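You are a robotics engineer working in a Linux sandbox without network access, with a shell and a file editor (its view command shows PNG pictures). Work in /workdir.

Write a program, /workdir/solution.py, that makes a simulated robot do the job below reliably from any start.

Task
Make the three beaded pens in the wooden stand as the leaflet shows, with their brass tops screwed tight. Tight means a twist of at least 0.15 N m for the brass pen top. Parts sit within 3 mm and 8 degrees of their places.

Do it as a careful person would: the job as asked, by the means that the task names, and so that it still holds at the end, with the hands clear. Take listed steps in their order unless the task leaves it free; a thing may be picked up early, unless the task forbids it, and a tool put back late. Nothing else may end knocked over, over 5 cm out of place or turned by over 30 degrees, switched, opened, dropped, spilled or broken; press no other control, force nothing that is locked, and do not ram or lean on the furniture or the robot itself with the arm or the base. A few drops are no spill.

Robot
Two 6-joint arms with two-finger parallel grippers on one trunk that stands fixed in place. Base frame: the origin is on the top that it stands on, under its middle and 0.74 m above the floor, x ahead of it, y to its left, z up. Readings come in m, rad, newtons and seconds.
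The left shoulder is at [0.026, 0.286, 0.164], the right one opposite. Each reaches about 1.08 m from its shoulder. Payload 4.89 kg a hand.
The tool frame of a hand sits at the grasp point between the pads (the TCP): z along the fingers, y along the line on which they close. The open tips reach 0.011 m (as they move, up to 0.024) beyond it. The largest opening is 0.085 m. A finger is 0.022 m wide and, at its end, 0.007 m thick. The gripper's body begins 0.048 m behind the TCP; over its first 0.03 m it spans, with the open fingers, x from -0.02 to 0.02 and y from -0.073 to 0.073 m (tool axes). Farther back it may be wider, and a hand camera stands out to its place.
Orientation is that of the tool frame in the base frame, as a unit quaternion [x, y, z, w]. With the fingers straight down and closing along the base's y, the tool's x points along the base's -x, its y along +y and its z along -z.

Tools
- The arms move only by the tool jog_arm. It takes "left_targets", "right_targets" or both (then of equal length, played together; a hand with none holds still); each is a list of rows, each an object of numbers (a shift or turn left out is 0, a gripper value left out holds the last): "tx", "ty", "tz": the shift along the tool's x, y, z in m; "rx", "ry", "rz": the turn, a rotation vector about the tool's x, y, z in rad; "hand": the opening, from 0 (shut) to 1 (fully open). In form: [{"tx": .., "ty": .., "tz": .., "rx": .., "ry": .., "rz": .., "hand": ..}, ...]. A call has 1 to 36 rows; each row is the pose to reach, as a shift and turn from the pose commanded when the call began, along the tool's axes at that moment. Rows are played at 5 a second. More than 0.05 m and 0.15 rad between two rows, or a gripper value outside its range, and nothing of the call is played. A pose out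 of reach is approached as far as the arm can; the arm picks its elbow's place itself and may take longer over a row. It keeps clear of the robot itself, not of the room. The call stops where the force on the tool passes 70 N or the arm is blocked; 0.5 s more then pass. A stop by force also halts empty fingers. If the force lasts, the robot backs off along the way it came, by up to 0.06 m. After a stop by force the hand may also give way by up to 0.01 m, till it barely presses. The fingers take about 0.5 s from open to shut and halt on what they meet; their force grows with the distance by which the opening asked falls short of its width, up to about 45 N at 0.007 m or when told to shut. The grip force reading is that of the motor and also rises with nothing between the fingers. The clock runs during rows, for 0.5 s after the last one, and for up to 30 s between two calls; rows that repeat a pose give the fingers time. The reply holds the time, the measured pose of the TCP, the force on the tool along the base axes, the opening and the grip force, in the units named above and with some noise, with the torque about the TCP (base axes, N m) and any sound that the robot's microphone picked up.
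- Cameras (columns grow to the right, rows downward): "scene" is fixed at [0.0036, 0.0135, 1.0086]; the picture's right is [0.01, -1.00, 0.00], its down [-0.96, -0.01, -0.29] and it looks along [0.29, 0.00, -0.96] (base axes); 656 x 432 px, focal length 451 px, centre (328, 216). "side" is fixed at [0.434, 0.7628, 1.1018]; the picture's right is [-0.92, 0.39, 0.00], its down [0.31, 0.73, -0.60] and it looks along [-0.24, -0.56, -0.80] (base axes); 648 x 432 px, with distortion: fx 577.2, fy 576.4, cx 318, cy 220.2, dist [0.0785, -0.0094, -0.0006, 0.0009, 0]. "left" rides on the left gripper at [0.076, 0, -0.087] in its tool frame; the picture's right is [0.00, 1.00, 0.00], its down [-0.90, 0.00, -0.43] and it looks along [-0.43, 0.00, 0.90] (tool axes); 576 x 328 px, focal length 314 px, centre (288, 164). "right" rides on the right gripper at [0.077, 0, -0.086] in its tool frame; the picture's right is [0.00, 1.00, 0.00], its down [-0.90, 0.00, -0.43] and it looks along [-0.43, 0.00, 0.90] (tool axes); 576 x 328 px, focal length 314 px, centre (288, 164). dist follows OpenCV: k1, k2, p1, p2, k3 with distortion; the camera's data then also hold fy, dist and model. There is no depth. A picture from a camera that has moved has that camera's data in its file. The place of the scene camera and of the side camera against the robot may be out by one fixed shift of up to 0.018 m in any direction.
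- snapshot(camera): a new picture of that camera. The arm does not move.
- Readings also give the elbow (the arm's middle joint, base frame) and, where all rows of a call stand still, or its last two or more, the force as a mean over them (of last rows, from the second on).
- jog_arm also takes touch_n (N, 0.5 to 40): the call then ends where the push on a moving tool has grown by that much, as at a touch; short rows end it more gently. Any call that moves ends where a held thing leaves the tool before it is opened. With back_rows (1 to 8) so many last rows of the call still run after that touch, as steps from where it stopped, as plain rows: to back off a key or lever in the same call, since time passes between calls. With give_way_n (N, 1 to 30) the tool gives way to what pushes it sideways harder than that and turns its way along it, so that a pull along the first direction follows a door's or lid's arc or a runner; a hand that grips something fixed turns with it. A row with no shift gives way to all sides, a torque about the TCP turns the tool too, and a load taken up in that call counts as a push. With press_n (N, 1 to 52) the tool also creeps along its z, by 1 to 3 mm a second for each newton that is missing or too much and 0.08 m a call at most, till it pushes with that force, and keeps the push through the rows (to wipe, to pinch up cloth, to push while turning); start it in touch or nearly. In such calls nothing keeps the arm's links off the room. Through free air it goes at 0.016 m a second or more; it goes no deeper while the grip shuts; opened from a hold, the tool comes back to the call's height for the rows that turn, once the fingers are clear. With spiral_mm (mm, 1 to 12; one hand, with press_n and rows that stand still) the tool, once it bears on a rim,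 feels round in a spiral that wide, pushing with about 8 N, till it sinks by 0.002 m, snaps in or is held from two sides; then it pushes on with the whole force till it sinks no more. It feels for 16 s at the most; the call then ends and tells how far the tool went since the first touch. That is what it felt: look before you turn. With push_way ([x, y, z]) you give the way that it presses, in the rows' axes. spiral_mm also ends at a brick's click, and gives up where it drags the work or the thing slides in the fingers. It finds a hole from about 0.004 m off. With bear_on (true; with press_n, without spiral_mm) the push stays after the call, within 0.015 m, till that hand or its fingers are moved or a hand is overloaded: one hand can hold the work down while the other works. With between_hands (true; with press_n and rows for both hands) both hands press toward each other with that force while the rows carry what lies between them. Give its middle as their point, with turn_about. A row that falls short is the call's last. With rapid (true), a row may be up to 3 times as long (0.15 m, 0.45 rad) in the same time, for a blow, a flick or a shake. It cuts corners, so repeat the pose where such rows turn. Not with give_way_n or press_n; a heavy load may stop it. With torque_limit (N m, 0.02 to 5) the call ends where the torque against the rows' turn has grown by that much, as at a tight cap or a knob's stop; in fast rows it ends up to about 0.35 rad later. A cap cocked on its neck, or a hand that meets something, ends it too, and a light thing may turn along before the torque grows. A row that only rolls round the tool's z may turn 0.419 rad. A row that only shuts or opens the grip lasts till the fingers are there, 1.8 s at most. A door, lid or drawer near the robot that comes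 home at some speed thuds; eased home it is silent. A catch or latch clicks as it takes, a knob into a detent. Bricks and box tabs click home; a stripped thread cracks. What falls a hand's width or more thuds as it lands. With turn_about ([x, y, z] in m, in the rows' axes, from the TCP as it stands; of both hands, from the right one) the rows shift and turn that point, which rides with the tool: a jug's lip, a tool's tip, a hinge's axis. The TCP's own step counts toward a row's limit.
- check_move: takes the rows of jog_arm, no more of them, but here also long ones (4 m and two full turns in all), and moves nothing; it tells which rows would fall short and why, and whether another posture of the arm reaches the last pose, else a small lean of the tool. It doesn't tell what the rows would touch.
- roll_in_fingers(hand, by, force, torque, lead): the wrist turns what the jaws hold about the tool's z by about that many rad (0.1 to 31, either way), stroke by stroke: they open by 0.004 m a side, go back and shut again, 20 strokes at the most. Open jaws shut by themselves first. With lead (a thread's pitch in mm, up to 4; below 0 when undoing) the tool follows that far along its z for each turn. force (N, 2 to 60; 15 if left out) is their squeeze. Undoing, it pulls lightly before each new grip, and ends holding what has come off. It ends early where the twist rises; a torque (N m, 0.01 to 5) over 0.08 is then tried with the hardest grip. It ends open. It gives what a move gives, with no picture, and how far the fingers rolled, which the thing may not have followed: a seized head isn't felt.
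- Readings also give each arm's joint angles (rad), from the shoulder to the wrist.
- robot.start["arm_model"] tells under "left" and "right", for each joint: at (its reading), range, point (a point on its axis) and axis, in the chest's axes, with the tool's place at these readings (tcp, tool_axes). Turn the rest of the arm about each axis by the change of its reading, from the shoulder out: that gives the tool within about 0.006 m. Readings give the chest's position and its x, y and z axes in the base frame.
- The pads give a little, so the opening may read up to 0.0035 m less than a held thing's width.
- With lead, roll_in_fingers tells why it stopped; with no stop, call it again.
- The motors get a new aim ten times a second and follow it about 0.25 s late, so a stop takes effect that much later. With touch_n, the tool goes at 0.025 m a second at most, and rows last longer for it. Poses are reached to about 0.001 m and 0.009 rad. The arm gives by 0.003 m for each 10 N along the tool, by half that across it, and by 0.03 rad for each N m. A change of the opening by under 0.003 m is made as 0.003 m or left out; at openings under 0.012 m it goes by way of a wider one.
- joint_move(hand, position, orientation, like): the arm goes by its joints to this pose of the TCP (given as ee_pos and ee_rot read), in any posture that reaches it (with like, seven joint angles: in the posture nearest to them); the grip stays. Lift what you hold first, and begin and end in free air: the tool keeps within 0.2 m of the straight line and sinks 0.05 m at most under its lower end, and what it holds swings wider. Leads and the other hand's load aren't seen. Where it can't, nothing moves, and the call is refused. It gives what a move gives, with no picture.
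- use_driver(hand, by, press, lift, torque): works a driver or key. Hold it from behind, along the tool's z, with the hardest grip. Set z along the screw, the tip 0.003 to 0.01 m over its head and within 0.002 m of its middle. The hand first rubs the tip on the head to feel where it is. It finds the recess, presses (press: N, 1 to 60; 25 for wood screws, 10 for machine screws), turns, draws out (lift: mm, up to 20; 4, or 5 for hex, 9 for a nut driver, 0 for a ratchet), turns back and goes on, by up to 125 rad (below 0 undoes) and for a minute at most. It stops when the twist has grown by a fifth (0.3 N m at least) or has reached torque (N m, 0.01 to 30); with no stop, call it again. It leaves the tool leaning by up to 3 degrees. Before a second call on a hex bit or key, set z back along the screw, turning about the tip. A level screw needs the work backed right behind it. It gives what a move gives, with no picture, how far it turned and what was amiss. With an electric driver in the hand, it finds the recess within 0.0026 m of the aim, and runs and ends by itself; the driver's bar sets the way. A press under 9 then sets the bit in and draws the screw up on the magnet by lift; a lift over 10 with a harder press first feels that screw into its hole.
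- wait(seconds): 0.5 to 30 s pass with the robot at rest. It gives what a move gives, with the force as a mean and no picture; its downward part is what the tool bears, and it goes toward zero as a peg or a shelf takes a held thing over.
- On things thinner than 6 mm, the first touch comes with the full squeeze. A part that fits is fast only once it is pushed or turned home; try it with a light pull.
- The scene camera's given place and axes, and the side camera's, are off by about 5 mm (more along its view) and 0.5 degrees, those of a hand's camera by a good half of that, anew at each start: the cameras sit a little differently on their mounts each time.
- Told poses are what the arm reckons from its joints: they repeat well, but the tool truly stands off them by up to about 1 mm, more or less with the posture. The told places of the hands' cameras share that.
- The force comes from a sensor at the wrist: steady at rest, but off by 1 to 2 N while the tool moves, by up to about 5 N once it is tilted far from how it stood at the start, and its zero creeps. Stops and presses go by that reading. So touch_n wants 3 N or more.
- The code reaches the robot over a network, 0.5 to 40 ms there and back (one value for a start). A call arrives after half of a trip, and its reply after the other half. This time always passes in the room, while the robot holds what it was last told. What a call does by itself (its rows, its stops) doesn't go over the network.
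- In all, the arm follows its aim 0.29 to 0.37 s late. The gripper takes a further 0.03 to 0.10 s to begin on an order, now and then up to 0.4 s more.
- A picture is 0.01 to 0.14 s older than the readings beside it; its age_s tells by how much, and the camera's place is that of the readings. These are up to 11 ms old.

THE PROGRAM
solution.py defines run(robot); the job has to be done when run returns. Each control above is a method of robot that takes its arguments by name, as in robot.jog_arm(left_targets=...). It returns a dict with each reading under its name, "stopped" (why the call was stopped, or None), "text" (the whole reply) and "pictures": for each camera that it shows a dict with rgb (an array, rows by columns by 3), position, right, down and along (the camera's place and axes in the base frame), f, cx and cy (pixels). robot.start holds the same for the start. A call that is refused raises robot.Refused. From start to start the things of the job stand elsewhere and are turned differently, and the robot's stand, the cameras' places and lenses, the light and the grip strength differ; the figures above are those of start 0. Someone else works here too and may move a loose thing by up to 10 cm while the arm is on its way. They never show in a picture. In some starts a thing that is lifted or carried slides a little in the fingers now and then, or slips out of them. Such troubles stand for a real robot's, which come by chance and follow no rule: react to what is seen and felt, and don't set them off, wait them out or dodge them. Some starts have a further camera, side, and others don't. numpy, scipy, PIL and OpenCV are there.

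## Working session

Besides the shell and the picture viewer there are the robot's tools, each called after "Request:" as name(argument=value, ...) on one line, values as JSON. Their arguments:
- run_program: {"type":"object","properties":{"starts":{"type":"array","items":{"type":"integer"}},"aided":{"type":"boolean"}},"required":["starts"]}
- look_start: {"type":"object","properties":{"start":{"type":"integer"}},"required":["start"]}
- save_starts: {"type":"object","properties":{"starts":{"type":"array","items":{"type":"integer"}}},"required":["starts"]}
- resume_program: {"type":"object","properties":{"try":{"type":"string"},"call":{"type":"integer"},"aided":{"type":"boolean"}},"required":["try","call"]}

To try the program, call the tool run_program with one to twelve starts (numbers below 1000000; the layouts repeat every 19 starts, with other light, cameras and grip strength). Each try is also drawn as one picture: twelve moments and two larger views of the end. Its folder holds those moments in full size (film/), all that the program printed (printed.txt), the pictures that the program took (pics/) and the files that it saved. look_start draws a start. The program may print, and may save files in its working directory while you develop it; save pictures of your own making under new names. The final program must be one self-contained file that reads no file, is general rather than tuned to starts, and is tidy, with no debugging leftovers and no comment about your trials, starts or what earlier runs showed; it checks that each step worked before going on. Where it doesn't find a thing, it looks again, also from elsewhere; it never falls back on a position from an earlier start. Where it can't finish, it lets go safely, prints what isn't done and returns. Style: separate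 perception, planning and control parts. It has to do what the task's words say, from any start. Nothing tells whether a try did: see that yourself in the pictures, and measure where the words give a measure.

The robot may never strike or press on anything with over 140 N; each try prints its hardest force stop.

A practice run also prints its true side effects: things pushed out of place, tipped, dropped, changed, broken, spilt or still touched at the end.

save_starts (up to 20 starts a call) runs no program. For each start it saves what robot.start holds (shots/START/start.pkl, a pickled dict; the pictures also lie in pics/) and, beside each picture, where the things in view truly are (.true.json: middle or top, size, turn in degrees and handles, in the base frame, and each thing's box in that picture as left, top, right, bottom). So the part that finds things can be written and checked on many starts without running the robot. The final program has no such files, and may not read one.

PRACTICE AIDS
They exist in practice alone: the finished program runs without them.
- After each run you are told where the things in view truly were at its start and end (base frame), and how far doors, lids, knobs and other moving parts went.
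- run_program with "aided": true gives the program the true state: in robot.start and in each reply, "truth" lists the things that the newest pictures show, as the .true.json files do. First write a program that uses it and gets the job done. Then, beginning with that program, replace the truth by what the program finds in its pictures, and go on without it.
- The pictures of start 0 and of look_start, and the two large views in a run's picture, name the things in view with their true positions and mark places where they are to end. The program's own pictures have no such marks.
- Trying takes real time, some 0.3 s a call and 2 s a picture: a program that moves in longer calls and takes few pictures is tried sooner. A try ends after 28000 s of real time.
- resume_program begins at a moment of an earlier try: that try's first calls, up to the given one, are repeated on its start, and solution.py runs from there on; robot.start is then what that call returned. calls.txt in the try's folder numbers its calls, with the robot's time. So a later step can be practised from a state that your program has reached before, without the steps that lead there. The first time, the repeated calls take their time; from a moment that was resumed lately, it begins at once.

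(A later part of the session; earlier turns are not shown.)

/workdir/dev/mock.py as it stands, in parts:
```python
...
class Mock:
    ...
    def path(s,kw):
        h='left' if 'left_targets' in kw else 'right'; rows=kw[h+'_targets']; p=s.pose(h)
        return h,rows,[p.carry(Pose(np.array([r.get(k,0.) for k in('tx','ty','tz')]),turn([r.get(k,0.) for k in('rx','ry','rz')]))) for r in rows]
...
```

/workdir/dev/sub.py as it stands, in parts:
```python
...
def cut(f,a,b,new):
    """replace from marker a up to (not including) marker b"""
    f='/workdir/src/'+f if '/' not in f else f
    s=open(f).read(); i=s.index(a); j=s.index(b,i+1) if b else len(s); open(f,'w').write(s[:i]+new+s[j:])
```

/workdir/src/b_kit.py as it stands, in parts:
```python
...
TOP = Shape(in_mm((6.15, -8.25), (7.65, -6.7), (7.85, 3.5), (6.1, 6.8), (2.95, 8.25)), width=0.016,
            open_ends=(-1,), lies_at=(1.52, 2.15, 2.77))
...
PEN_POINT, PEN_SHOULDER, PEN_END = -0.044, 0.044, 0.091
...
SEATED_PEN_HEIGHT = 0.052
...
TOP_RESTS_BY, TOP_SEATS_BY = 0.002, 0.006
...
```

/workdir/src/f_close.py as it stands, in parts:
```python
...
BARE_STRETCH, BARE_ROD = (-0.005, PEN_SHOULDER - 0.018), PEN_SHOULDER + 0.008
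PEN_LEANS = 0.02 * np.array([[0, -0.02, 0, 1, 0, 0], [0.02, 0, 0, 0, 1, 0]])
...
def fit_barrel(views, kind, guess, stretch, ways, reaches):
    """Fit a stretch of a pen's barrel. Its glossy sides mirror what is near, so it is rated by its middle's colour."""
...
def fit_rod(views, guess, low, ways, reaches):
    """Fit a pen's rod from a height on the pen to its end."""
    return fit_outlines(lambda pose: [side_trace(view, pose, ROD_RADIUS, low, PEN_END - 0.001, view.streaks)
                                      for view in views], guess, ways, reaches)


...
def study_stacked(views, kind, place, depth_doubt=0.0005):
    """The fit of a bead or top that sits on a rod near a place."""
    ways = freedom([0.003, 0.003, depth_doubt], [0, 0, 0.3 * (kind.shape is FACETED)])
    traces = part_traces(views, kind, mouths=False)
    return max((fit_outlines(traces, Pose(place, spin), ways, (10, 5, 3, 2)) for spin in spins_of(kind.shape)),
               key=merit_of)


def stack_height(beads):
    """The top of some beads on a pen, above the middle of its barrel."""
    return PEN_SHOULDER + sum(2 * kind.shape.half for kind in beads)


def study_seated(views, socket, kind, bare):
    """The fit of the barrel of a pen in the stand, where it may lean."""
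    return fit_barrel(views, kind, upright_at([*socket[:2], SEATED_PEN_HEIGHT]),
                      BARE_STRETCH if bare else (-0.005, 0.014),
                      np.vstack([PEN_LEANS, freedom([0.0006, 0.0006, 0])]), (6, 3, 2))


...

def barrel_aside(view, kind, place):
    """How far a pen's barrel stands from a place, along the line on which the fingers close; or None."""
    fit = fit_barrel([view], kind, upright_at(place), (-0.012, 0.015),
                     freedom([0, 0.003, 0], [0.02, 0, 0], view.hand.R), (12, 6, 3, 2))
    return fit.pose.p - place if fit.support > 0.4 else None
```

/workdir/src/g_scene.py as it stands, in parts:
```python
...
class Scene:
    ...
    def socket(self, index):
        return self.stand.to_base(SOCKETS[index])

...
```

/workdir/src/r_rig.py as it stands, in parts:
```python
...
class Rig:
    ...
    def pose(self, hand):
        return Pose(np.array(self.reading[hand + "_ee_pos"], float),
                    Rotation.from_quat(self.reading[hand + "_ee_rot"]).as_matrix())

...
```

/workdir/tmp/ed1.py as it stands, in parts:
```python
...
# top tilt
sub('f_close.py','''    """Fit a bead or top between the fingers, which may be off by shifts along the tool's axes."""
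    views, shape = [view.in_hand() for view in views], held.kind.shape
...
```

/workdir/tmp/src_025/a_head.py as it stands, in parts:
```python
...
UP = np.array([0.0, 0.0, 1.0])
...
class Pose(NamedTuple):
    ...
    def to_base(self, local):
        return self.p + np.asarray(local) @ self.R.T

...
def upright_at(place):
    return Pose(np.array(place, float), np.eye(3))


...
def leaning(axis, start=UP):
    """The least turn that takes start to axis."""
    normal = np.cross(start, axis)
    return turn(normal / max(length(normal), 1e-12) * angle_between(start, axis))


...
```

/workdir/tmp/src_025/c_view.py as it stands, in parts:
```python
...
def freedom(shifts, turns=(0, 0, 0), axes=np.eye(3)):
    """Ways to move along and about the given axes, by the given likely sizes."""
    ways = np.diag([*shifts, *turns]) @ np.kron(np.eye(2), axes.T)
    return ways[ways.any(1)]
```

```bash
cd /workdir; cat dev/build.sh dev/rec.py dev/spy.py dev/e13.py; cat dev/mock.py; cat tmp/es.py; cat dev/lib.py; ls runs
```

```text
#!/bin/bash
# dev/build.sh [final]
cd /workdir
if [ "$1" = final ]; then cat src/*.py > solution.py; else cat src/*.py dev/rec.py dev/spy.py $1 > solution.py; fi
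python3 -c "import solution" && rm -rf __pycache__ log.txt


# ---- dev recorder ----
import pickle as _pk, time as _tm, traceback as _tb
_L=open('log.txt','w')
def log(*a):
    print(*a,file=_L); _L.flush()
class _Rec:
    def __init__(s,r):
        s._r=r; s.Refused=r.Refused; s.start=dict(r.start); s.f=open('rec.pkl','wb'); s.n=0; s.truth=None
        s._save('start',{},s.start)
    def _save(s,name,kw,rep):
        d=dict(rep)
        if d.get('truth'): s.truth=d['truth']
        s.t=d.get('time',getattr(s,'t',0))
        d['pictures']={c:{**p,'rgb':cv2.imencode('.png',p['rgb'])[1]} for c,p in rep.get('pictures',{}).items() if name!='start'}
        _pk.dump((name,kw,d),s.f); s.f.flush()
    def __getattr__(s,name):
        fn=getattr(s._r,name)
        def call(**kw):
            s.n+=1
            try: rep=fn(**kw)
            except s.Refused as e:
                _pk.dump((name,kw,str(e)),s.f); log('REFUSED',name,e); raise
            s._save(name,kw,rep); return rep
        return call
# ---- dev spy: logs results of perception and steps ----
def _mm(v): return '['+' '.join('%.1f'%(1000*x) for x in v)+']'
_R=[None]
def _truth(kind,near):
    r=_R[0]
    if not r or not r.truth: return None
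    nm='top' if kind.shape is TOP else (('blue' if kind.colour=='navy' else kind.colour)+' beadable' if kind.shape is BARREL else kind.name)
    c=[t for t in r.truth if nm in t['name']]
    if not c: return None
    return min(c,key=lambda t:length(np.array(t['centre'])-near))
def _err(kind,pose,up=0):
    p=pose.to_base(UP*(0.0235 if kind.shape is BARREL else 0))
    t=_truth(kind,p)
    return '' if t is None else ' ERR'+_mm(p-t['centre'])+' ttilt %s'%t.get('tilt')
def _fit(f): return '%s tilt %.1f sup %.2f hits %.0f'%(_mm(f.pose.p),np.degrees(angle_between(f.pose.R[:,2],UP)),f.support,f.hits)
def _spy(owner,name,show):
    fn=owner[name] if isinstance(owner,dict) else getattr(owner,name)
    def w(*a,**k):
        try: r=fn(*a,**k)
        except Trouble as e:
            if not getattr(e,'_l',0): log('  #%d t%.0f %s TROUBLE %s'%(_R[0].n,_R[0].t,name,e)); e._l=1
            raise
        try: s=show(r,*a,**k)
        except Exception as e: s='spyfail %r'%e
        if s is not None: log('  #%d t%.0f %s %s'%(_R[0].n,_R[0].t,name,s))
        return r
    if isinstance(owner,dict): owner[name]=w
    else: setattr(owner,name,w)
_G=globals()
_spy(_G,'study_part',lambda f,v,k,*a:'%s n%d %s%s'%(k.name,len(v),_fit(f),_err(k,f.pose)))
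for _n in ('study_standing_pen','study_lying_pen'): _spy(_G,_n,lambda f,v,k,*a:'%s %s%s'%(k.name,_fit(f),_err(k,f.pose)))
_spy(_G,'as_gripped',lambda h,v,t:_mm(h.pose.p)+' size_err'+_mm(h.size_error)+_err(h.kind,v.hand.carry(h.pose)))
_spy(_G,'shift_of',lambda r,v,t:'None' if r is None else _mm(r)+_err(t.kind,t.pose.moved(r)))
_spy(_G,'study_held',lambda f,v,h:'was %s now %s%s'%(_mm(h.pose.p),_fit(f),_err(h.kind,v.hand.carry(f.pose))))
_spy(_G,'study_last',lambda r,v,so,st,*a:'%s n%d %s%s'%(st[-1].name,len(v),_fit(r[0]),_err(st[-1],r[0].pose)))
_spy(_G,'study_rod',lambda r,v,so,st:'None' if r is None else 'tip '+_mm(r.to_base(PEN_END*UP))+_err(st[0],r))
_spy(_G,'fit_stand',lambda f,v,g:_fit(f)+' d'+_mm(f.pose.p-g.p))
_spy(_G,'barrel_aside',lambda r,*a:'None' if r is None else _mm(r))
_spy(_G,'reaches',lambda r,ar,sc,th,*a:'%s %d'%(th.kind.name,len(r))+(' %s cost %.1f'%(r[0].hand,r[0].grasp.cost) if r else ''))
_spy(Scene,'take_in',lambda r,s,v:'%d views; '%len(v)+', '.join('%s %s'%(t.kind.name,_mm(t.pose.p[:2])) for t in s.loose))
_spy(Rig,'feel_along',lambda r,s,h,p,w,st,*a:'%s went %.1f of %.1f z %.1f off %s F %s %s'%(h,r*1000,st[-1][0]*1000,1000*s.pose(h).p[2],_mm((s.pose(h).p-p.p-r*w)@p.R[:,:2]),s.reading[h+'_contact_force'],(s.reading['stopped'] or '')[:18]))
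_spy(Rig,'agrees',lambda r,*a:None if r else 'NO')
_spy(Fitter,'take',lambda r,s,t,*a,**k:'%s opening %.1f'%(r,1000*s.rig.opening(r)))
_spy(Tightener,'spin',lambda r,s,h,a:None if r else 'stopped (span %.1f) z %.1f'%(a,1000*s.rig.pose(h).p[2]))
_spy(Tightener,'wring',lambda r,s,h,*a:'%.3f'%r)
_spy(Fitter,'add',lambda r,s,i:'DONE %s cpu %.0f'%(s.scene.stacks[i][-1].name,_tm.process_time()))
_spy(Tightener,'tighten',lambda r,s,i:'DONE %d'%i)
_spy(Tightener,'straighten',lambda r,s,i:'DONE %d'%i)
_spy(Tightener,'hold_barrel',lambda r,s,i:'%s span %.1f'%(r.holder,r.yaws[0]-r.yaws[1]))
_spy(Crew,'recount',lambda r,s,i:'%d -> %d'%(i,len(s.scene.stacks[i])))
_spy(Fitter,'set_down',lambda *a:'')
_spy(Job,'regroup',lambda *a:'')
_spy(Crew,'survey',lambda *a:None)
_spy(Rig,'jog',lambda r,s,h,rows,**k:'STOP '+s.reading['text'].split('\n')[-1][:200]+' | '+str(r)[:150] if (r and not k) or 'out of reach' in s.reading['text'] or 'heard' in s.reading['text'] else None)
_spy(Room,'detours',lambda *a:'')
_run=run
def run(robot):
    _R[0]=_Rec(robot)
    try: _run(_R[0])
    except Exception: log(_tb.format_exc()); print(_tb.format_exc()[-300:])
    log('END calls %d t %.0f'%(_R[0].n,_R[0].t))
_spy(Rig,'burden',lambda r,s,h:'%s %.2f %s'%(h,r,s.reading[h+'_contact_force']))
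_spy(Rig,'bear_down',lambda r,s,h,f:'%s F %s z %.1f %s'%(h,s.reading[h+'_contact_force'],1000*s.pose(h).p[2],s.reading['stopped']))
_spy(Fitter,'unpeg',lambda r,*a:None if r else 'STUCK')

_full=run
_DROP_STARTS={(.537,.162):['gold pen','pink pen','navy pen','blue round bead','brass top'],(0.6078,0.2949):['gold pen','navy pen','white disc bead','brass top']}
def run(robot):
    p=robot.start['left_ee_pos']
    todo=next((v for k,v in _DROP_STARTS.items() if abs(p[0]-k[0])+abs(p[1]-k[1])<.001),[])
    aim=Fitter.aim
    def dropping(s,hand,index,mouth,seat):
        name=s.rig.held[hand].kind.name
        if name in todo:
            todo.remove(name); share=(.5,.75,.3,.6,.4)[len(todo)]
            at=(1-share)*s.rig.pose(hand).p+share*s.scene.socket(index); at[2]=.23 if 'pen' in name else .12
            s.crew.park(other(hand))
            if s.crew.try_going(hand,[Pose(at+z*UP,attitude(y)) for z in (0,.06) for y in (0,1,-1,2)]):
                log('DROP',name,_mm(at)); s.rig.grip(hand,.03); s.rig.grip(hand,SHUT)
        return aim(s,hand,index,mouth,seat)
    Fitter.aim=dropping
    _full(robot)
"""kinematic mock: runs the whole job on a true scene without physics or pictures. usage: mock.py [-j jitter] [-v] layouts..."""
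import sys,time,traceback; sys.path.insert(0,'/workdir/tmp'); sys.path.insert(0,'/workdir/dev')
import lib, pl
from lib import *
G=vars(lib)
VERB='-v' in sys.argv; FALL='-f' in sys.argv
class FV:
    def __init__(s,shot,lens,depth=0): s.hand=shot.hand; s.shot=shot; s.camera=shot.hand.carry(Pose(CAMERA_PLACE,np.eye(3)))
    def hide(s,b): pass
    def without(s,b): return s
class Mock:
    class Refused(Exception): pass
    def __init__(s,d,world):
        s.w=world; s.start=d['start']; s.arms={h:Arm(h,s.start) for h in HANDS}; s.r=dict(s.start); s.calls=s.rows=s.no=s.pics=0; s.notes=[]; s.inhand={h:None for h in HANDS}
    def pose(s,h): return Pose(np.array(s.r[h+'_ee_pos'],float),Rotation.from_quat(s.r[h+'_ee_rot']).as_matrix())
    def path(s,kw):
        h='left' if 'left_targets' in kw else 'right'; rows=kw[h+'_targets']; p=s.pose(h)
        return h,rows,[p.carry(Pose(np.array([r.get(k,0.) for k in('tx','ty','tz')]),turn([r.get(k,0.) for k in('rx','ry','rz')]))) for r in rows]
    def room(s,h,ob=Obstacles()): return Room(s.arms,h,HandState(ORIGIN,s.r[h+'_opening']),HandState(s.pose(other(h)),s.r[other(h)+'_opening']),ob)
    def check_move(s,**kw):
        h,rows,P=s.path(kw); s.calls+=1; g=s.room(h).gaps(P)[1]; bad=(g<min(0.013,g[0]-.001)).any(); s.no+=bad
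        return {'text':'fall short' if bad else 'ok'}
    def snapshot(s,camera): s.calls+=1; s.pics+=1; return {'pictures':{camera:None}}
    def jog_arm(s,**kw):
        h,rows,P=s.path(kw); s.calls+=1; s.rows+=len(rows)+2.5
        assert len(rows)<=36
        for a,b in zip([s.pose(h)]+P,P):
            t=turn_between(a.R,b.R); roll=length(t[:2])<1e-3 and length(a.p-b.p)<.002
            if length(a.p-b.p)>.05 or length(t)>(.419 if roll else .15): s.notes.append('STEP')
        g=s.room(h).gaps(P)[1].min()
        if g<.008: s.notes.append('robot%.0f@%d'%(g*1000,s.calls))
        s.r=dict(s.r); s.r[h+'_ee_pos']=P[-1].p; s.r[h+'_ee_rot']=Rotation.from_matrix(P[-1].R).as_quat()
        q=s.arms[h].joints(P[-1:])[0]; s.r[h+'_joint angles']=list(q)
        for r in rows:
            if 'hand' in r:
                o=r['hand']*MAX_OPENING
                if o==0:
                    c=P[-1].to_base([0,0,.018]); dist=lambda t:min(length(t.pose.to_base(UP*z*(t.kind.shape is BARREL))-c) for z in (-.01,.01,.03)); near=[t for t in s.w.loose if dist(t)<.03]
                    if near:
                        t=min(near,key=dist); s.w.loose.remove(t); o=t.kind.shape.width; s.inhand[h]=Thing(t.kind,P[-1].inverse().carry(t.pose))
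                    else: o=.016 if c[2]>.12 else .01
                elif s.inhand[h]:
                    t=s.inhand[h]; s.inhand[h]=None; T=Thing(t.kind,P[-1].carry(t.pose))
                    if T.pose.p[2]<.035:
                        M[0].notes.append('sd%.0f'%np.degrees(T.tilt))
                        if T.tilt<.6 or (T.tilt>2.6 and T.kind is not BRASS_TOP): T.pose=Pose(T.pose.p,np.eye(3))
                        s.w.loose.append(T)
                s.r[h+'_opening']=o
        s.r['stopped']=None
        if VERB: print('  ',s.calls,h,len(rows),(P[-1].p*1000).round(),'yaw %.0f'%np.degrees(bearing(-P[-1].R[:,0])),'%.0f'%(1000*s.r[h+'_opening']))
        return s.r
M=[None]
def take_in(sc,views):
    w=M[0].w; sc.leaflet,sc.stand,sc.boards=w.leaflet,w.stand,w.boards
    sc.loose=[Thing(t.kind,t.pose if t.kind.shape is BARREL else Pose(t.pose.p,np.eye(3))) for t in w.loose if t.kind in sc.wanted()]
def study(views,kind,place):
    t=min((t for t in M[0].w.loose if t.kind==kind),key=lambda t:length(t.pose.p-place)); return Fit(t.pose,50,50)
G.update(View=FV,calibrate=lambda s:None,study_loose=lambda v,t:study(v,t.kind,t.pose.p),fit_held_part=lambda v,h,s:Fit(h.pose,50,50),mouth_seen=lambda *a:True,shift_of=lambda *a:np.zeros(3),
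  study_held=lambda v,h:Fit(h.pose,50,50),study_rod=lambda v,so,st:Pose(np.array([*so[:2],SEATED_PEN_HEIGHT]),np.eye(3)),last_in_place=lambda *a:True,
  study_top=lambda v,so,st:Pose(np.array([*so[:2],.149]),np.eye(3)),barrel_aside=lambda *a:np.zeros(3))
Scene.take_in=take_in; Scene.mask=Scene.confirm_stand=Scene.refine_around=lambda *a:None; Scene.spot=lambda *a:[]
def screw(s,hand,start,span):
    s.rig.jog(hand,[{"rz":float(m)} for m in np.linspace(0,span,int(span/.36)+2)]); M[0].notes.append('s%.1f'%span); return .2
Tightener.screw=screw
_T=Trouble.__init__
def tinit(s,m): _T(s,m); M[0].notes.append('['+m+'@%d]'%M[0].calls)
Trouble.__init__=tinit
_det=Room.detours
def det(s,a,b):
    M[0].notes.append('D')
    for x in _det(s,a,b): M[0].notes[-1]+='+'; yield x
Room.detours=det
def jitter(w,rng,arms):
    """move some loose beads/tops (and the stand) by up to 10 cm"""
    def far(): 
        a=rng.uniform(0,7); return heading(a)*rng.uniform(.04,.1)
    def ok(p,r,skip):
        ob=obstacles_of(w,skip,False); ob.rods+=TRUNK.rods+[(a.base*[1,1,0],a.base,.09) for a in arms.values()]
        ob.boxes+=[(b.pose,BOARD_HALF) for b in w.boards]+[(w.leaflet.moved([.1,0,0]),np.array([.1,.22,.1]))]
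        return ob.gaps(np.array([[*p,r]]))[0]>.008 and p[0]>.1
    for t in list(w.loose):
        if t.kind.shape is BARREL and FALL and rng.random()<.7:
            for _ in range(200):
                p=np.array([rng.uniform(.2,.45),rng.uniform(-.3,.3),.005]); a=heading(rng.uniform(0,7))
                if all(ok(p+a*z,.002,[t]) for z in np.linspace(-.044,.09,12)): t.pose=Pose(p,leaning(a)); break
            continue
        if t.kind.shape is BARREL or rng.random()>.5: continue
        for _ in range(20):
            p=(t.pose.p+far())*[1,1,0]+UP*t.kind.shape.half
            if ok(p,.012,[t]): t.pose=Pose(p,turn_z(rng.uniform(0,7))@turn([rng.choice([0,*t.kind.shape.lies_at]) if FALL and t.kind.shape in (TOP,ROUND) else 0,0,0])); t.pose=t.pose.at_height(t.kind.shape.reach(t.pose.R,-UP)); break
if __name__=='__main__':
    args=[a for a in sys.argv[1:] if a[0]!='-']
    for a in args:
        k,_,seed=a.partition(':'); k=int(k); d=pl.D[k]; d['k']=k; w=pl.true_scene(d)
        M[0]=m=Mock(d,w); t0=time.time()
        if seed: jitter(w,np.random.default_rng(int(seed)*100+k),m.arms)
        try: run(m)
        except Exception: traceback.print_exc()
        print(a,'calls',m.calls,'pics',m.pics,'t %.0f'%(m.rows/5),'no',m.no,'cpu %.0f'%(time.time()-t0),' '.join(m.notes)[:700],flush=True)
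import sys,glob,re; sys.path.insert(0,'/workdir/dev')
from lib import *
pos,neg=[],[]
for run in sys.argv[1:]:
    V=run_views(run); L=open(f'/workdir/runs/{run}/log.txt').read().split('\n'); stand=None; seen=set()
    for l in L:
        m=re.match(r'\s+#(\d+) t\d+ fit_stand \[(\S+) (\S+)',l)
        if m: sp=np.array([float(m[2]),float(m[3]),0])/1000
        m=re.match(r'\s+#(\d+) t\d+ study_last (\w+) pen n(\d) \[(\S+) (\S+) .*sup (\S+) hits (\S+) ERR\[(\S+) (\S+)',l)
        if not m or m[1] in seen: continue
        seen.add(m[1]); n=int(m[1]); nums=[i for i in V.numbers if i<=n][-int(m[3]):]
        idx=['gold','pink','navy'].index(m[2]); kind=RECIPE[idx][0]
        st=[t for t in V[n].truth if 'stand' in t['name']]
        if not st: continue
        sc=Scene(); sc.stand=fit_stand([V[i] for i in nums],Pose(sp,turn_z(np.radians(st[0]['turn'] if 'turn' in st[0] else st[0]['yaw'])))).pose
        there=abs(float(m[8]))+abs(float(m[9]))<8
        if not there and len(neg)>14: continue
        views=[V[i].without(sc.brasswork()) for i in nums]; so=sc.socket(idx)
        b=study_seated(views,so,kind,True); r=fit_rod(views,b.pose,BARE_ROD,freedom([0.001,0.001,0]),(5,3,2))
        (pos if there else neg).append((m[2],int(m[3]),round(b.support,2),round(b.hits),round(r.support,2),round(r.hits),run[4:]+'#'+m[1]))
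print('pos',len(pos)); print(' low barrel',sorted(pos,key=lambda x:x[3])[:6]); print(' low rod',sorted(pos,key=lambda x:x[4])[:6])
print('neg',[x[1:6] for x in neg])
import glob,sys,os
sys.path.insert(0,os.path.dirname(__file__))
exec(compile(''.join(open(f).read() for f in sorted(glob.glob('/workdir/src/*.py'))),'lib','exec'))
from data import data,records,pic
from mont import mont
def mkview(v,lens=None,balls=np.empty((0,4))): return View(Shot(v['pic'],Pose(v['p'],v['R']),v['opening'],balls),lens)
def draw(view,traces,pose,centre,half=35,z=5,gamma=0.7,label=''):
    c=np.round(view.project(centre)).astype(int); o=c-half
    im=np.pad(view.rgb.astype(np.uint8),((400,400),(400,400),(0,0)))[o[1]+400:o[1]+400+2*half,o[0]+400:o[0]+400+2*half]
    im=cv2.resize((255*(im/255.)**gamma).astype(np.uint8),None,fx=z,fy=z,interpolation=cv2.INTER_CUBIC)
    for t in traces:
        if t.view is not view: continue
        for u in view.project(pose.to_base(t.points)): cv2.circle(im,tuple(((u-o+.5)*z).astype(int)),1,(0,255,0),-1)
    cv2.putText(im,label,(2,12),0,0.42,(255,255,0),1)
    return im
def kind_of(name):
    name=name.strip('+')
    if 'top' in name: return BRASS_TOP
    c,f,_=name.split()
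    return pen('navy' if c=='blue' else c) if f=='beadable' else bead(c,f)
import pickle
def lenses(d):
    if 'L' not in d:
        key=repr(d['start']['left_ee_pos'])
        try: C=pickle.load(open('/workdir/tmp/lenses.pkl','rb'))
        except OSError: C={}
        if key not in C:
            C[key]={}
            for h in HANDS:
                vs=[v for v in d['views'] if v['hand']==h and v['kind']=='survey']
                l=calibrate([Shot(v['pic'],Pose(v['p'],v['R']),v['opening']) for v in vs])
                C[key][h]=(tuple(l.mount),l.cast)
            pickle.dump(C,open('/workdir/tmp/lenses.pkl','wb'))
        d['L']={h:Lens(Pose(*m),c) for h,(m,c) in C[key].items()}
    return d['L']
def views_of(d,kind=None,hand=None):
    out=[]
    for v in d['views']:
        if kind in (None,v['kind']) and hand in (None,v['hand']):
            V=mkview(v,lenses(d)[v['hand']]); V.raw=v; out.append(V)
    return out
def edgepts(t,pose,reach=2):
    uv=t.view.project(pose.to_base(t.points)); o,c,s=find_edges(t,uv,reach)
    return (uv+o[:,None]*t.normals)[c>0.2]
def hulldist(V,pose,pts,E):
    h=cv2.convexHull(V.project(pose.to_base(pts)).astype(np.float32),returnPoints=False)[:,0]
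    uv=V.project(pose.to_base(pts))[h]; s=np.roll(uv,-1,0)-uv; ok=np.linalg.norm(s,axis=1)>1e-6
    n=unit(s[ok])[:,::-1]*[1,-1]
    return (E@n.T-(uv[ok]*n).sum(1)).max(1)
def ortho(V,pose,xr,yr,res=0.00025,grid=0.01,gamma=.8):
    xs=np.arange(*xr,res); ys=np.arange(*yr,res)[::-1]
    P=pose.to_base(np.stack([*np.meshgrid(xs,ys),np.zeros((len(ys),len(xs)))],-1))
    im=(255*(cv2.remap(V.rgb.astype(np.uint8),V.project(P).astype(np.float32),None,cv2.INTER_CUBIC)/255.)**gamma).astype(np.uint8)
    if grid:
        for x in np.arange(np.ceil(xr[0]/grid)*grid,xr[1],grid):
            i=int(round((x-xr[0])/res)); im[::4,min(i,im.shape[1]-1)]=(0,0,255); cv2.putText(im,'%d'%round(x*1000),(i+1,10),0,0.35,(0,0,255))
        for y in np.arange(np.ceil(yr[0]/grid)*grid,yr[1],grid):
            i=len(ys)-1-int(round((y-yr[0])/res)); im[max(i,0),::4]=(0,0,255); cv2.putText(im,'%d'%round(y*1000),(1,i-1),0,0.35,(0,0,255))
    return im
def survey_views(d):
    vs=[]; arms={h:Arm(h,d['start']) for h in HANDS}
    for v in d['views']:
        if v['kind']!='survey': continue
        r=v['reading']
        B=np.vstack([arms[h].link_balls(arms[h].joints([Pose(np.array(r[h+'_ee_pos']),Rotation.from_quat(r[h+'_ee_rot']).as_matrix())]))[0][0] for h in HANDS])
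        V=mkview(v,lenses(d)[v['hand']],B); V.raw=v; vs.append(V)
    return vs
def run_views(run):
    """views of a recorded run by call number (lens calibrated like the program does)"""
    r=records('/workdir/runs/'+run); last=r[0][2]; S={}
    for i,(n,kw,rep) in enumerate(r):
        if isinstance(rep,dict) and 'left_ee_pos' in rep: last=rep
        if n=='snapshot':
            c,p=pic(rep); S[i]=(c,Shot(p,Pose(np.array(last[c+'_ee_pos']),Rotation.from_quat(last[c+'_ee_rot']).as_matrix()),last[c+'_opening']),rep.get('truth'))
    f='/workdir/tmp/lens_%s.pkl'%run
    if not os.path.exists(f):
        L={h:calibrate([s for c,s,_ in S.values() if c==h][:3]) for h in HANDS}
        pickle.dump({h:(tuple(l.mount),l.cast) for h,l in L.items()},open(f,'wb'))
    L={h:Lens(Pose(*m),c) for h,(m,c) in pickle.load(open(f,'rb')).items()}
    class Lazy(dict):
        def __missing__(s,i):
            V=View(S[i][1],L[S[i][0]]); V.truth=S[i][2]; V.name=S[i][0]; s[i]=V; return V
    out=Lazy(); out.numbers=list(S); return out
def sheet(V,nums,cols=3):
    ims=[]
    for i in nums:
        im=V[i].rgb.astype(np.uint8).copy(); cv2.putText(im,'%d %s'%(i,V[i].name),(4,16),0,0.55,(255,0,0),2); ims.append(im)
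    while len(ims)%cols: ims.append(ims[0]*0)
    cv2.imwrite('/workdir/tmp/a.png',np.vstack([np.hstack(ims[i:i+cols]) for i in range(0,len(ims),cols)])[...,::-1])
002_start0
003_start13
004_start0
005_start0
006_start0
007_start0
008_start0
009_start0
010_start0
011_start9
012_start16
013_start16
014_start16
015_start0
015_start1
015_start2
015_start3
015_start4
015_start5
015_start6
015_start7
015_start8
016_start10
016_start11
016_start12
016_start13
016_start14
016_start15
016_start17
016_start18
016_start9
017_start0
018_start0
019_start0
020_start0
021_start0
022_start0
023_start13
023_start16
023_start2
023_start4
024_start0
024_start1
024_start14
024_start16
024_start17
024_start18
024_start2
024_start3
024_start4
024_start5
024_start7
024_start9
025_start0
025_start10
025_start11
025_start12
025_start13
025_start15
025_start20
025_start22
025_start24
025_start35
025_start6
025_start8
```

```bash
cd /workdir; export OMP_NUM_THREADS=1; time python3 tmp/es.py 025_start0 025_start13 025_start8 025_start12 025_start10 025_start15 025_start20 025_start22 025_start24 025_start35 024_start2 024_start3 024_start4 024_start7 024_start9 024_start14 024_start17 024_start18 2>&1 | tail -20
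```

```text
pos 102
 low barrel [('gold', 2, 0.01, 0, 0.55, 20, 'start8#128'), ('pink', 2, 0.0, 0, 0.55, 22, 'start8#161'), ('gold', 2, 0.01, 0, 0.63, 23, 'start10#128'), ('gold', 1, 0.0, 0, 0.83, 22, 'start15#53'), ('gold', 1, 0.03, 0, 0.83, 21, 'start20#51'), ('gold', 2, 0.0, 0, 0.72, 24, 'start20#128')]
 low rod [('navy', 1, 0.83, 10, 0.28, 14, 'start13#255'), ('navy', 1, 0.0, 0, 0.33, 8, 'start24#106'), ('pink', 2, 0.1, 1, 0.43, 14, 'start15#159'), ('gold', 1, 0.25, 2, 0.43, 11, 'start18#52'), ('pink', 2, 0.0, 0, 0.45, 13, 'start14#150'), ('navy', 1, 0.23, 2, 0.46, 12, 'start14#102')]
neg [(2, 0.0, 0, 0.03, 1), (2, 0.0, 0, 0.01, 1), (2, 0.0, 0, 0.02, 1), (3, 0.0, 0, 0.02, 1), (4, 0.0, 0, 0.02, 2), (2, 0.0, 0, 0.02, 1), (3, 0.0, 0, 0.03, 2), (4, 0.0, 0, 0.03, 2), (2, 0.0, 0, 0.02, 1), (3, 0.0, 0, 0.03, 2), (4, 0.0, 0, 0.02, 2), (2, 0.0, 0, 0.03, 1), (3, 0.0, 0, 0.04, 3), (4, 0.0, 0, 0.04, 3), (2, 0.0, 0, 0.02, 1)]
real	1m7.437s
user	1m5.488s
sys	0m1.675s
```

```bash
cd /workdir; cat dev/sub.py; cat dev/L dev/C dev/S; dev/L 025_start0 170 | tail -60
```

```text
def sub(f,a,b,n=1):
    f='/workdir/src/'+f if '/' not in f else f
    s=open(f).read(); assert s.count(a)>=1,(f,a); open(f,'w').write(s.replace(a,b) if n==0 else s.replace(a,b,n))
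def cut(f,a,b,new):
    """replace from marker a up to (not including) marker b"""
    f='/workdir/src/'+f if '/' not in f else f
    s=open(f).read(); i=s.index(a); j=s.index(b,i+1) if b else len(s); open(f,'w').write(s[:i]+new+s[j:])
#!/bin/bash
# dev/L run-dir-prefix : log without traceback frames
grep -v '^    \|^  File\|^Traceback' /workdir/runs/$1/log.txt | cut -c1-${2:-210}
#!/usr/bin/env python3
import sys,glob,re; sys.path.insert(0,'/workdir/dev')
from rp import *
r=records(glob.glob('/workdir/runs/'+sys.argv[1])[0]); a,b=map(int,sys.argv[2:4])
for i in range(a,min(b+1,len(r))):
    n,kw,rep=r[i]
    k={x:(y if 'targets' not in x else '%d rows last %s'%(len(y),{p:round(q,4) for p,q in y[-1].items() if abs(q)>5e-5})) for x,y in kw.items()}
    print('#%d'%i,n,k)
    if isinstance(rep,str): print('   REFUSED',rep); continue
    h='left' if 'left_targets' in kw else 'right'
    if n=='jog_arm': print('   t',rep['time'],rep[h+'_ee_pos'],'F',rep[h+'_contact_force'],'T',rep[h+'_torque'],'o',rep[h+'_opening'])
    if n!='snapshot':
        t=[l for l in rep['text'].split('\n') if not re.match(r'(time|left_|right_|chest |\w+ joints allow)',l) and l.strip()]
        if t: print('   ',' | '.join(t)[:420])
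#!/usr/bin/env python3
import sys; sys.path.insert(0,'/workdir/dev')
from lib import *
V=run_views(sys.argv[1]); a,b=map(int,sys.argv[2:4]); n=[i for i in V.numbers if a<=i<=b]; print(n); sheet(V,n,3 if len(n)>4 else 2)
  #497 t839 feel_along right went 10.7 of 38.5 z 113.6 off [0.4 -0.4] F [2.1, 0.4, 1.4] stopped in row 11 
  #498 t840 add TROUBLE the gold pen would not go in
  #522 t871 fit_stand [209.5 -41.2 0.0] tilt 0.0 sup 0.57 hits 171 d[-2.5 -1.2 0.0]
  #522 t871 take_in 6 views; gold pen [312.0 -248.0], white disc bead [304.0 172.0], green faceted bead [256.0 332.0], brass top [238.0 -332.0], brass top [242.0 -242.0],
  #530 t891 fit_stand [209.2 -41.3 0.0] tilt 0.0 sup 0.53 hits 205 d[-0.2 -0.2 0.0]
  #530 t891 study_last red round bead n2 [220.2 22.7 104.0] tilt 0.0 sup 0.00 hits 0 ERR[3.2 -0.3 56.0] ttilt 76
  #530 t891 study_last gold pen n2 [220.2 22.7 52.0] tilt 0.0 sup 0.03 hits 1 ERR[-126.8 442.7 -262.5] ttilt 59
  #533 t894 fit_stand [209.0 -41.0 0.0] tilt 0.0 sup 0.57 hits 311 d[-0.2 0.3 0.0]
  #533 t894 study_last red round bead n3 [220.0 23.1 104.0] tilt 0.0 sup 0.00 hits 0 ERR[3.0 0.1 56.0] ttilt 76
  #533 t894 study_last gold pen n3 [219.9 23.1 52.0] tilt 0.0 sup 0.03 hits 2 ERR[-127.1 443.1 -262.5] ttilt 59
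  #536 t898 fit_stand [209.2 -41.3 0.0] tilt 0.0 sup 0.54 hits 385 d[0.2 -0.2 0.0]
  #536 t898 study_last red round bead n4 [220.1 22.8 104.0] tilt 0.0 sup 0.00 hits 0 ERR[3.1 -0.2 56.0] ttilt 76
  #536 t898 study_last gold pen n4 [220.1 22.9 52.0] tilt 0.1 sup 0.03 hits 2 ERR[-126.9 442.9 -262.5] ttilt 59
  #536 t898 recount 0 -> 0
  #536 t898 regroup 
  #544 t912 study_held was [13.1 -0.3 38.5] now [12.4 0.0 34.8] tilt 126.6 sup 0.99 hits 16 ERR[2.9 -0.5 -0.0] ttilt 4
  #544 t912 fit_stand [211.5 -40.9 0.0] tilt 0.0 sup 0.48 hits 49 d[2.3 0.3 0.0]
  #547 t918 feel_along right went 11.9 of 38.5 z 107.8 off [-0.2 -0.0] F [3.1, 0.2, 0.8] stopped in row 11 
  #551 t925 feel_along right went 11.5 of 38.5 z 107.2 off [-0.2 0.0] F [2.9, 0.6, 0.3] stopped in row 11 
  #555 t932 feel_along right went 13.9 of 38.5 z 106.7 off [0.1 0.5] F [3.2, 0.2, 0.3] stopped in row 12 
  #559 t939 feel_along right went 13.6 of 38.5 z 106.1 off [-0.0 -0.2] F [2.5, 0.3, 0.1] stopped in row 11 
  #563 t947 feel_along right went 14.4 of 38.5 z 105.2 off [-0.0 -0.1] F [2.6, 0.3, 0.7] stopped in row 12 
  #567 t954 feel_along right went 12.9 of 38.5 z 104.9 off [0.4 0.6] F [2.4, 0.6, 0.7] stopped in row 11 
  #571 t961 feel_along right went 18.2 of 38.5 z 103.4 off [-0.1 0.1] F [3.2, 0.4, 0.7] stopped in row 12 
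  #572 t963 add TROUBLE the gold pen would not go in
  #608 t1007 fit_stand [209.7 -41.3 0.0] tilt 0.0 sup 0.60 hits 212 d[-2.3 -1.3 0.0]
  #608 t1007 take_in 10 views; gold pen [604.0 -268.0], white disc bead [306.0 170.0], green faceted bead [256.0 332.0], brass top [376.0 -280.0], brass top [242.0 -242.0
  #616 t1034 fit_stand [209.3 -40.8 0.0] tilt 0.0 sup 0.53 hits 210 d[-0.3 0.5 0.0]
  #616 t1034 study_last red round bead n2 [220.3 23.3 104.0] tilt 0.0 sup 0.00 hits 0 ERR[0.3 0.3 58.0] ttilt 118
  #616 t1034 study_last gold pen n2 [220.3 23.2 52.0] tilt 0.0 sup 0.03 hits 1 ERR[-127.7 443.2 -261.5] ttilt 82
  #619 t1038 fit_stand [209.2 -41.0 0.0] tilt 0.0 sup 0.57 hits 319 d[-0.1 -0.2 0.0]
  #619 t1038 study_last red round bead n3 [220.3 23.1 104.0] tilt 0.0 sup 0.00 hits 0 ERR[0.3 0.1 58.0] ttilt 118
  #619 t1038 study_last gold pen n3 [220.2 23.1 52.0] tilt 0.0 sup 0.04 hits 3 ERR[-127.8 443.1 -261.5] ttilt 82
  #622 t1041 fit_stand [209.3 -41.3 0.0] tilt 0.0 sup 0.59 hits 421 d[0.1 -0.3 0.0]
  #622 t1041 study_last red round bead n4 [220.5 22.8 104.0] tilt 0.0 sup 0.00 hits 0 ERR[0.5 -0.2 58.0] ttilt 118
  #622 t1041 study_last gold pen n4 [220.5 22.7 52.0] tilt 0.0 sup 0.04 hits 3 ERR[-127.5 442.7 -261.5] ttilt 82
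  #622 t1041 recount 0 -> 0
  #622 t1041 regroup 
  #630 t1055 study_held was [12.4 0.0 34.8] now [13.0 0.4 34.7] tilt 125.3 sup 0.99 hits 16 ERR[3.4 -1.7 -0.6] ttilt 27
  #630 t1055 fit_stand [211.4 -40.8 0.0] tilt 0.0 sup 0.42 hits 49 d[2.1 0.5 0.0]
  #633 t1061 feel_along right went 16.6 of 38.5 z 103.2 off [-0.6 -0.3] F [3.1, 0.4, 0.2] stopped in row 12 
  #637 t1068 feel_along right went 16.1 of 38.5 z 102.7 off [-0.2 0.4] F [3.1, 0.2, 0.3] stopped in row 12 
  #641 t1076 jog TROUBLE the gold pen slipped out of the right hand
  #678 t1132 fit_stand [210.2 -41.6 0.0] tilt 0.0 sup 0.51 hits 309 d[-1.8 -1.6 0.0]
  #678 t1132 take_in 10 views; gold pen [196.0 236.0], white disc bead [306.0 170.0], green faceted bead [254.0 332.0], brass top [238.0 -332.0], brass top [242.0 -244.0]
  #686 t1158 fit_stand [209.3 -40.9 0.0] tilt 0.0 sup 0.56 hits 214 d[-0.9 0.7 0.0]
  #686 t1158 study_last red round bead n2 [220.2 23.2 104.0] tilt 0.0 sup 0.00 hits 0 ERR[-0.8 0.2 58.0] ttilt 122
  #686 t1158 study_last gold pen n2 [220.3 23.2 52.0] tilt 0.0 sup 0.02 hits 1 ERR[96.3 -105.8 70.5] ttilt 90
  #689 t1161 fit_stand [209.2 -40.9 0.0] tilt 0.0 sup 0.59 hits 320 d[-0.1 -0.0 0.0]
  #689 t1161 study_last red round bead n3 [217.3 25.6 104.0] tilt 0.0 sup 0.00 hits 0 ERR[-3.7 2.6 58.0] ttilt 122
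  #689 t1161 study_last gold pen n3 [220.3 23.2 52.0] tilt 0.0 sup 0.02 hits 1 ERR[96.3 -105.8 70.5] ttilt 90
  #692 t1165 fit_stand [209.3 -41.1 0.0] tilt 0.0 sup 0.61 hits 430 d[0.1 -0.2 0.0]
  #692 t1165 study_last red round bead n4 [220.4 23.0 104.0] tilt 0.0 sup 0.00 hits 0 ERR[-0.6 -0.0 58.0] ttilt 122
  #692 t1165 study_last gold pen n4 [220.4 22.9 52.0] tilt 0.0 sup 0.02 hits 2 ERR[96.4 -106.1 70.5] ttilt 90
  #692 t1165 recount 0 -> 0
  #692 t1165 regroup 
  #692 t1165 reaches gold pen 27 right cost 0.7
  #700 t1179 study_lying_pen gold pen [192.8 253.9 18.4] tilt 79.9 sup 0.13 hits 15 ERR[66.7 101.9 17.5] ttilt 90
  #700 t1179 add TROUBLE the gold pen was not found
END calls 704 t 1188
```

```bash
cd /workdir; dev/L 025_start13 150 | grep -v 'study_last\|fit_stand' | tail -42
```

```text
  #474 t821 reaches red round bead 937 left cost 0.3
  #481 t831 study_part red round bead n2 [218.6 -18.3 8.5] tilt 0.5 sup 0.88 hits 102 ERR[-1.4 1.7 -0.5] ttilt 162
  #481 t831 reaches red round bead 1050 right cost 0.0
  #486 t844 shift_of [0.2 0.7 0.0] ERR[-1.2 2.5 -1.0] ttilt 162
  #488 t848 feel_along right went 34.5 of 34.0 z 25.4 off [-0.7 -0.0] F [-0.8, 0.5, 0.9] 
  #490 t849 as_gripped [0.9 0.0 17.4] size_err[1.0 0.1 -1.3] ERR[-0.2 -0.8 0.0] ttilt 180
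  #491 t851 take right opening 18.0
  #497 t858 study_held was [0.9 0.0 17.4] now [1.4 0.0 17.4] tilt 176.9 sup 0.64 hits 36 ERR[-0.9 -1.1 -0.4] ttilt 178
  #497 t858 study_rod tip [387.1 57.4 143.0] ERR[81.0 195.5 70.5] ttilt 90
  #500 t867 feel_along right went 52.6 of 52.5 z 119.8 off [0.0 0.5] F [-0.7, 0.6, 0.9] 
  #518 t894 recount 0 -> 0
  #518 t894 add TROUBLE the red round bead did not stay in its place
  #542 t923 take_in 6 views; gold pen [320.0 -136.0], white disc bead [406.0 222.0], green faceted bead [196.0 206.0], brass top [298.0 -206.0], brass
  #554 t946 recount 0 -> 0
  #554 t946 regroup 
  #554 t946 reaches gold pen 0
  #562 t958 study_lying_pen gold pen [328.2 -133.4 5.2] tilt 89.9 sup 0.82 hits 104 ERR[-0.8 -0.1 0.2] ttilt 90
  #562 t958 reaches gold pen 0
  #562 t958 take TROUBLE no hand can take the gold pen
  #599 t1001 take_in 10 views; gold pen [332.0 -132.0], white disc bead [406.0 220.0], green faceted bead [196.0 204.0], brass top [358.0 146.0], bras
  #613 t1033 recount 0 -> 0
  #613 t1033 regroup 
  #613 t1033 reaches gold pen 0
  #621 t1046 study_lying_pen gold pen [328.2 -133.5 4.9] tilt 89.8 sup 0.80 hits 102 ERR[-0.9 -0.2 -0.0] ttilt 90
  #621 t1046 study_part brass top n2 [352.2 -126.0 3.4] tilt 120.7 sup 0.32 hits 20 ERR[54.2 79.0 -12.6] ttilt 180
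  #621 t1046 reaches gold pen 0
  #621 t1046 take TROUBLE no hand can take the gold pen
  #658 t1102 take_in 10 views; gold pen [324.0 -136.0], white disc bead [406.0 220.0], green faceted bead [196.0 204.0], brass top [358.0 146.0], bras
  #672 t1139 recount 0 -> 0
  #672 t1139 regroup 
  #672 t1139 reaches gold pen 0
  #680 t1150 study_lying_pen gold pen [328.1 -133.5 5.0] tilt 89.9 sup 0.80 hits 103 ERR[-1.0 -0.1 0.1] ttilt 90
  #680 t1150 reaches gold pen 0
  #680 t1150 take TROUBLE no hand can take the gold pen
  #704 t1178 take_in 6 views; gold pen [320.0 -136.0], white disc bead [404.0 222.0], green faceted bead [196.0 204.0], brass top [298.0 -206.0], bras
  #718 t1208 recount 0 -> 0
  #718 t1208 regroup 
  #718 t1208 reaches gold pen 0
  #726 t1220 study_lying_pen gold pen [328.1 -133.5 4.7] tilt 89.9 sup 0.84 hits 106 ERR[-0.9 -0.2 -0.2] ttilt 90
  #726 t1220 reaches gold pen 0
  #726 t1220 take TROUBLE no hand can take the gold pen
END calls 729 t 1226
```

```bash
cd /workdir; export OMP_NUM_THREADS=1; dev/S 025_start13 555 562; grep -a "#542 t923 take_in" runs/025_start13/log.txt
```

```text
[559, 562]
  #542 t923 take_in 6 views; gold pen [320.0 -136.0], white disc bead [406.0 222.0], green faceted bead [196.0 206.0], brass top [298.0 -206.0], brass top [356.0 146.0], brass top [348.0 -244.0], teal faceted bead [278.0 86.0], blue round bead [246.0 330.0], orange disc bead [404.0 280.0], yellow disc bead [294.0 282.0], purple faceted bead [464.0 216.0], pink round bead [332.0 336.0]
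```

View /workdir/tmp/a.png

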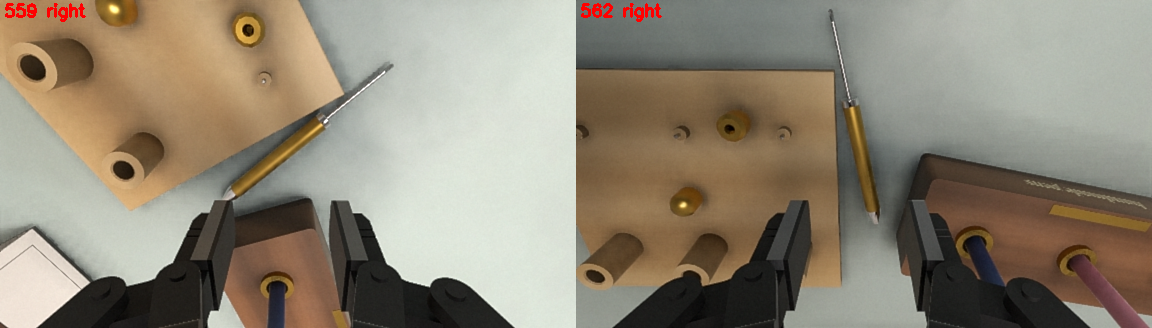

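```bash
cd /workdir; cat > tmp/ed4.py <<'EOF'
import sys; sys.path.insert(0,'/workdir/dev')
from sub import *
# empty socket: mask the brasswork
cut('f_close.py','def study_seated','def barrel_aside','''class Seat(NamedTuple):
    """A socket's place, and the stand's brasswork, which could be taken for a pen in it."""
    socket: np.ndarray
    brasswork: list

    def lean_toward(self, point):
        """The attitude of a pen in the socket whose axis passes through a point."""
        return leaning(point - [*self.socket[:2], SEATED_PEN_HEIGHT - 0.02])


def study_seated(views, seat, kind, bare):
    """The fit of the barrel of a pen in the stand, where it may lean."""
    return fit_barrel(views, kind, upright_at([*seat.socket[:2], SEATED_PEN_HEIGHT]),
                      BARE_STRETCH if bare else (-0.005, 0.014),
                      np.vstack([PEN_LEANS, freedom([0.0006, 0.0006, 0])]), (6, 3, 2))


def study_last(views, seat, stack, depth_doubt=0.0005):
    """The fit of the last part of a stack, and the height on the pen at which its middle belongs."""
    fit = study_seated(views, seat, stack[0], len(stack) == 1)
    if len(stack) == 1:
        return fit_rod(views, fit.pose, BARE_ROD, freedom([0.001, 0.001, 0]), (5, 3, 2)), 0.0
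    last = stack[-1].shape
    height = PEN_END - TOP_RESTS_BY + last.half if last is TOP else stack_height(stack[1:]) - last.half
    return study_stacked(views, stack[-1], fit.pose.to_base(height * UP), depth_doubt), height


def last_in_place(views, seat, stack):
    fit, _ = study_last(views, seat, stack, 0.003 if stack[-1].shape is TOP else 0.0005)
    return fit.support > 0.4 and fit.hits > 6


def study_rod(views, seat, stack):
    """The pose of a pen with its beads in the stand; None if it is not seen there."""
    fit, height = study_last(views, seat, stack)
    if fit.support < 0.3:
        return None
    if not height:
        return fit.pose
    R, low = seat.lean_toward(fit.pose.p), min(stack_height(stack[1:]) + 0.006, PEN_END - 0.005)
    return fit_rod(views, Pose(fit.pose.p - R @ (height * UP), R), low, freedom([0.0004, 0.0004, 0]), (2, 2)).pose


def study_top(views, seat, stack):
    """The pose of the top on a pen, with z along the pen; None if it is not seen there."""
    fit, _ = study_last(views, seat, stack, 0.003)
    return Pose(fit.pose.p, seat.lean_toward(fit.pose.p)) if fit.support > 0.45 and fit.hits > 20 else None


''')
EOF
grep -a "study_last .* pen n" runs/025_start{8,10,12,15,20,22,24}/log.txt runs/024_start{2,3,4,7,9,14,17,18}/log.txt | awk '{for(i=1;i<=NF;i++) if($i=="sup") print $(i+1), $(i+3), $6, $8}' | sort -n | head -12; dev/L 025_start6 150 | sed -n '14,40p'; dev/L 025_start11 150 | grep -a "take\|TROUBLE\|DONE" | head -20
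```

```text
0.02 2 pen [275.0
0.03 1 pen [274.6
0.03 2 pen [274.8
0.58 19 pen [239.0
0.62 25 pen [294.2
0.64 20 pen [275.1
0.65 21 pen [290.1
0.66 16 pen [252.3
0.68 22 pen [348.7
0.68 26 pen [191.8
0.68 27 pen [143.3
0.74 12 pen [239.3
  #51 t95 add DONE gold pen cpu 28
  #51 t95 reaches pink pen 180 right cost 0.0
  #58 t105 study_standing_pen pink pen [390.1 -230.3 52.0] tilt 0.1 sup 0.93 hits 30 ERR[0.1 -0.4 0.5] ttilt 0
  #58 t105 reaches pink pen 160 right cost 0.1
  #61 t108 shift_of [-0.2 -0.1 -0.0] ERR[-0.1 -0.4 0.5] ttilt 0
  #63 t114 feel_along right went 72.0 of 72.2 z 101.2 off [-0.1 -0.1] F [0.4, -1.1, 0.3] 
  #65 t115 as_gripped [0.3 -0.0 49.2] size_err[0.0 0.0 0.0] ERR[-0.1 -0.4 0.5] ttilt 0
  #66 t118 take right opening 10.0
  #72 t124 study_held was [0.3 -0.0 49.2] now [0.5 -0.2 49.7] tilt 179.6 sup 0.97 hits 16 ERR[0.4 -0.7 -0.9] ttilt 1
  #72 t124 fit_stand [335.9 -26.2 0.0] tilt 0.0 sup 0.50 hits 234 d[-0.6 0.5 0.0]
  #75 t131 feel_along right went 37.7 of 38.5 z 101.0 off [0.8 0.0] F [-0.7, -1.1, 2.8] 
  #78 t135 study_last pink pen n1 [336.1 -26.2 52.0] tilt 0.0 sup 0.94 hits 15 ERR[0.1 -0.2 0.5] ttilt 0
  #78 t135 add DONE pink pen cpu 30
  #78 t135 reaches navy pen 207 right cost 0.0
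  #85 t144 study_standing_pen navy pen [389.7 -289.5 52.0] tilt 0.1 sup 0.93 hits 30 ERR[-0.3 0.4 0.5] ttilt 0
  #85 t144 reaches navy pen 207 right cost 0.0
  #88 t146 shift_of [0.4 0.2 0.0] ERR[0.0 0.6 0.5] ttilt 0
  #90 t152 feel_along right went 73.0 of 72.2 z 100.3 off [0.3 0.9] F [0.3, 0.0, 0.8] 
  #92 t153 as_gripped [-0.2 -0.0 48.3] size_err[0.0 0.0 0.0] ERR[-0.1 0.1 0.5] ttilt 0
  #93 t156 take right opening 10.0
  #99 t162 study_held was [-0.2 -0.0 48.3] now [-0.2 0.0 48.2] tilt 180.0 sup 0.85 hits 14 ERR[-0.9 -0.2 0.5] ttilt 0
  #99 t162 fit_stand [335.9 -26.0 0.0] tilt 0.0 sup 0.48 hits 195 d[-0.0 0.2 0.0]
  #102 t170 feel_along right went 36.7 of 38.5 z 100.5 off [0.2 -0.2] F [0.3, -0.1, 0.8] stopped in row 19 
  #105 t174 study_last navy pen n1 [373.8 26.7 52.0] tilt 0.3 sup 0.93 hits 15 ERR[-0.2 -0.4 0.5] ttilt 0
  #105 t174 add DONE navy pen cpu 32
  #105 t174 reaches red round bead 929 left cost 0.5
  #114 t188 study_part red round bead n2 [343.9 288.4 21.7] tilt 5.1 sup 0.90 hits 102 ERR[-0.1 0.4 0.7] ttilt 5
  #25 t30 take_in 6 views; gold pen [390.0 -396.0], red round bead [344.0 190.0], white disc bead [406.0 122.0], green faceted bead [274.0 310.0], bra
  #41 t77 take right opening 10.0
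  #53 t97 add DONE gold pen cpu 28
  #68 t120 take right opening 10.0
  #80 t140 add DONE pink pen cpu 30
  #95 t162 take right opening 10.0
  #107 t181 add DONE navy pen cpu 33
  #124 t208 take left opening 16.8
  #136 t228 add DONE red round bead cpu 38
  #151 t249 take left opening 19.9
  #163 t269 add DONE teal faceted bead cpu 42
  #178 t289 take left opening 23.6
  #190 t308 add DONE yellow disc bead cpu 47
  #205 t328 take left opening 24.0
  #217 t347 add DONE white disc bead cpu 52
  #234 t378 take right opening 16.8
  #240 t386 add TROUBLE the blue round bead does not sit in the fingers as it should
  #241 t388 jog TROUBLE the blue round bead slipped out of the right hand
  #278 t430 take_in 10 views; green faceted bead [274.0 308.0], brass top [340.0 -442.0], brass top [314.0 -392.0], brass top [232.0 -374.0], blue rou
  #286 t449 add TROUBLE the blue round bead was not found
```

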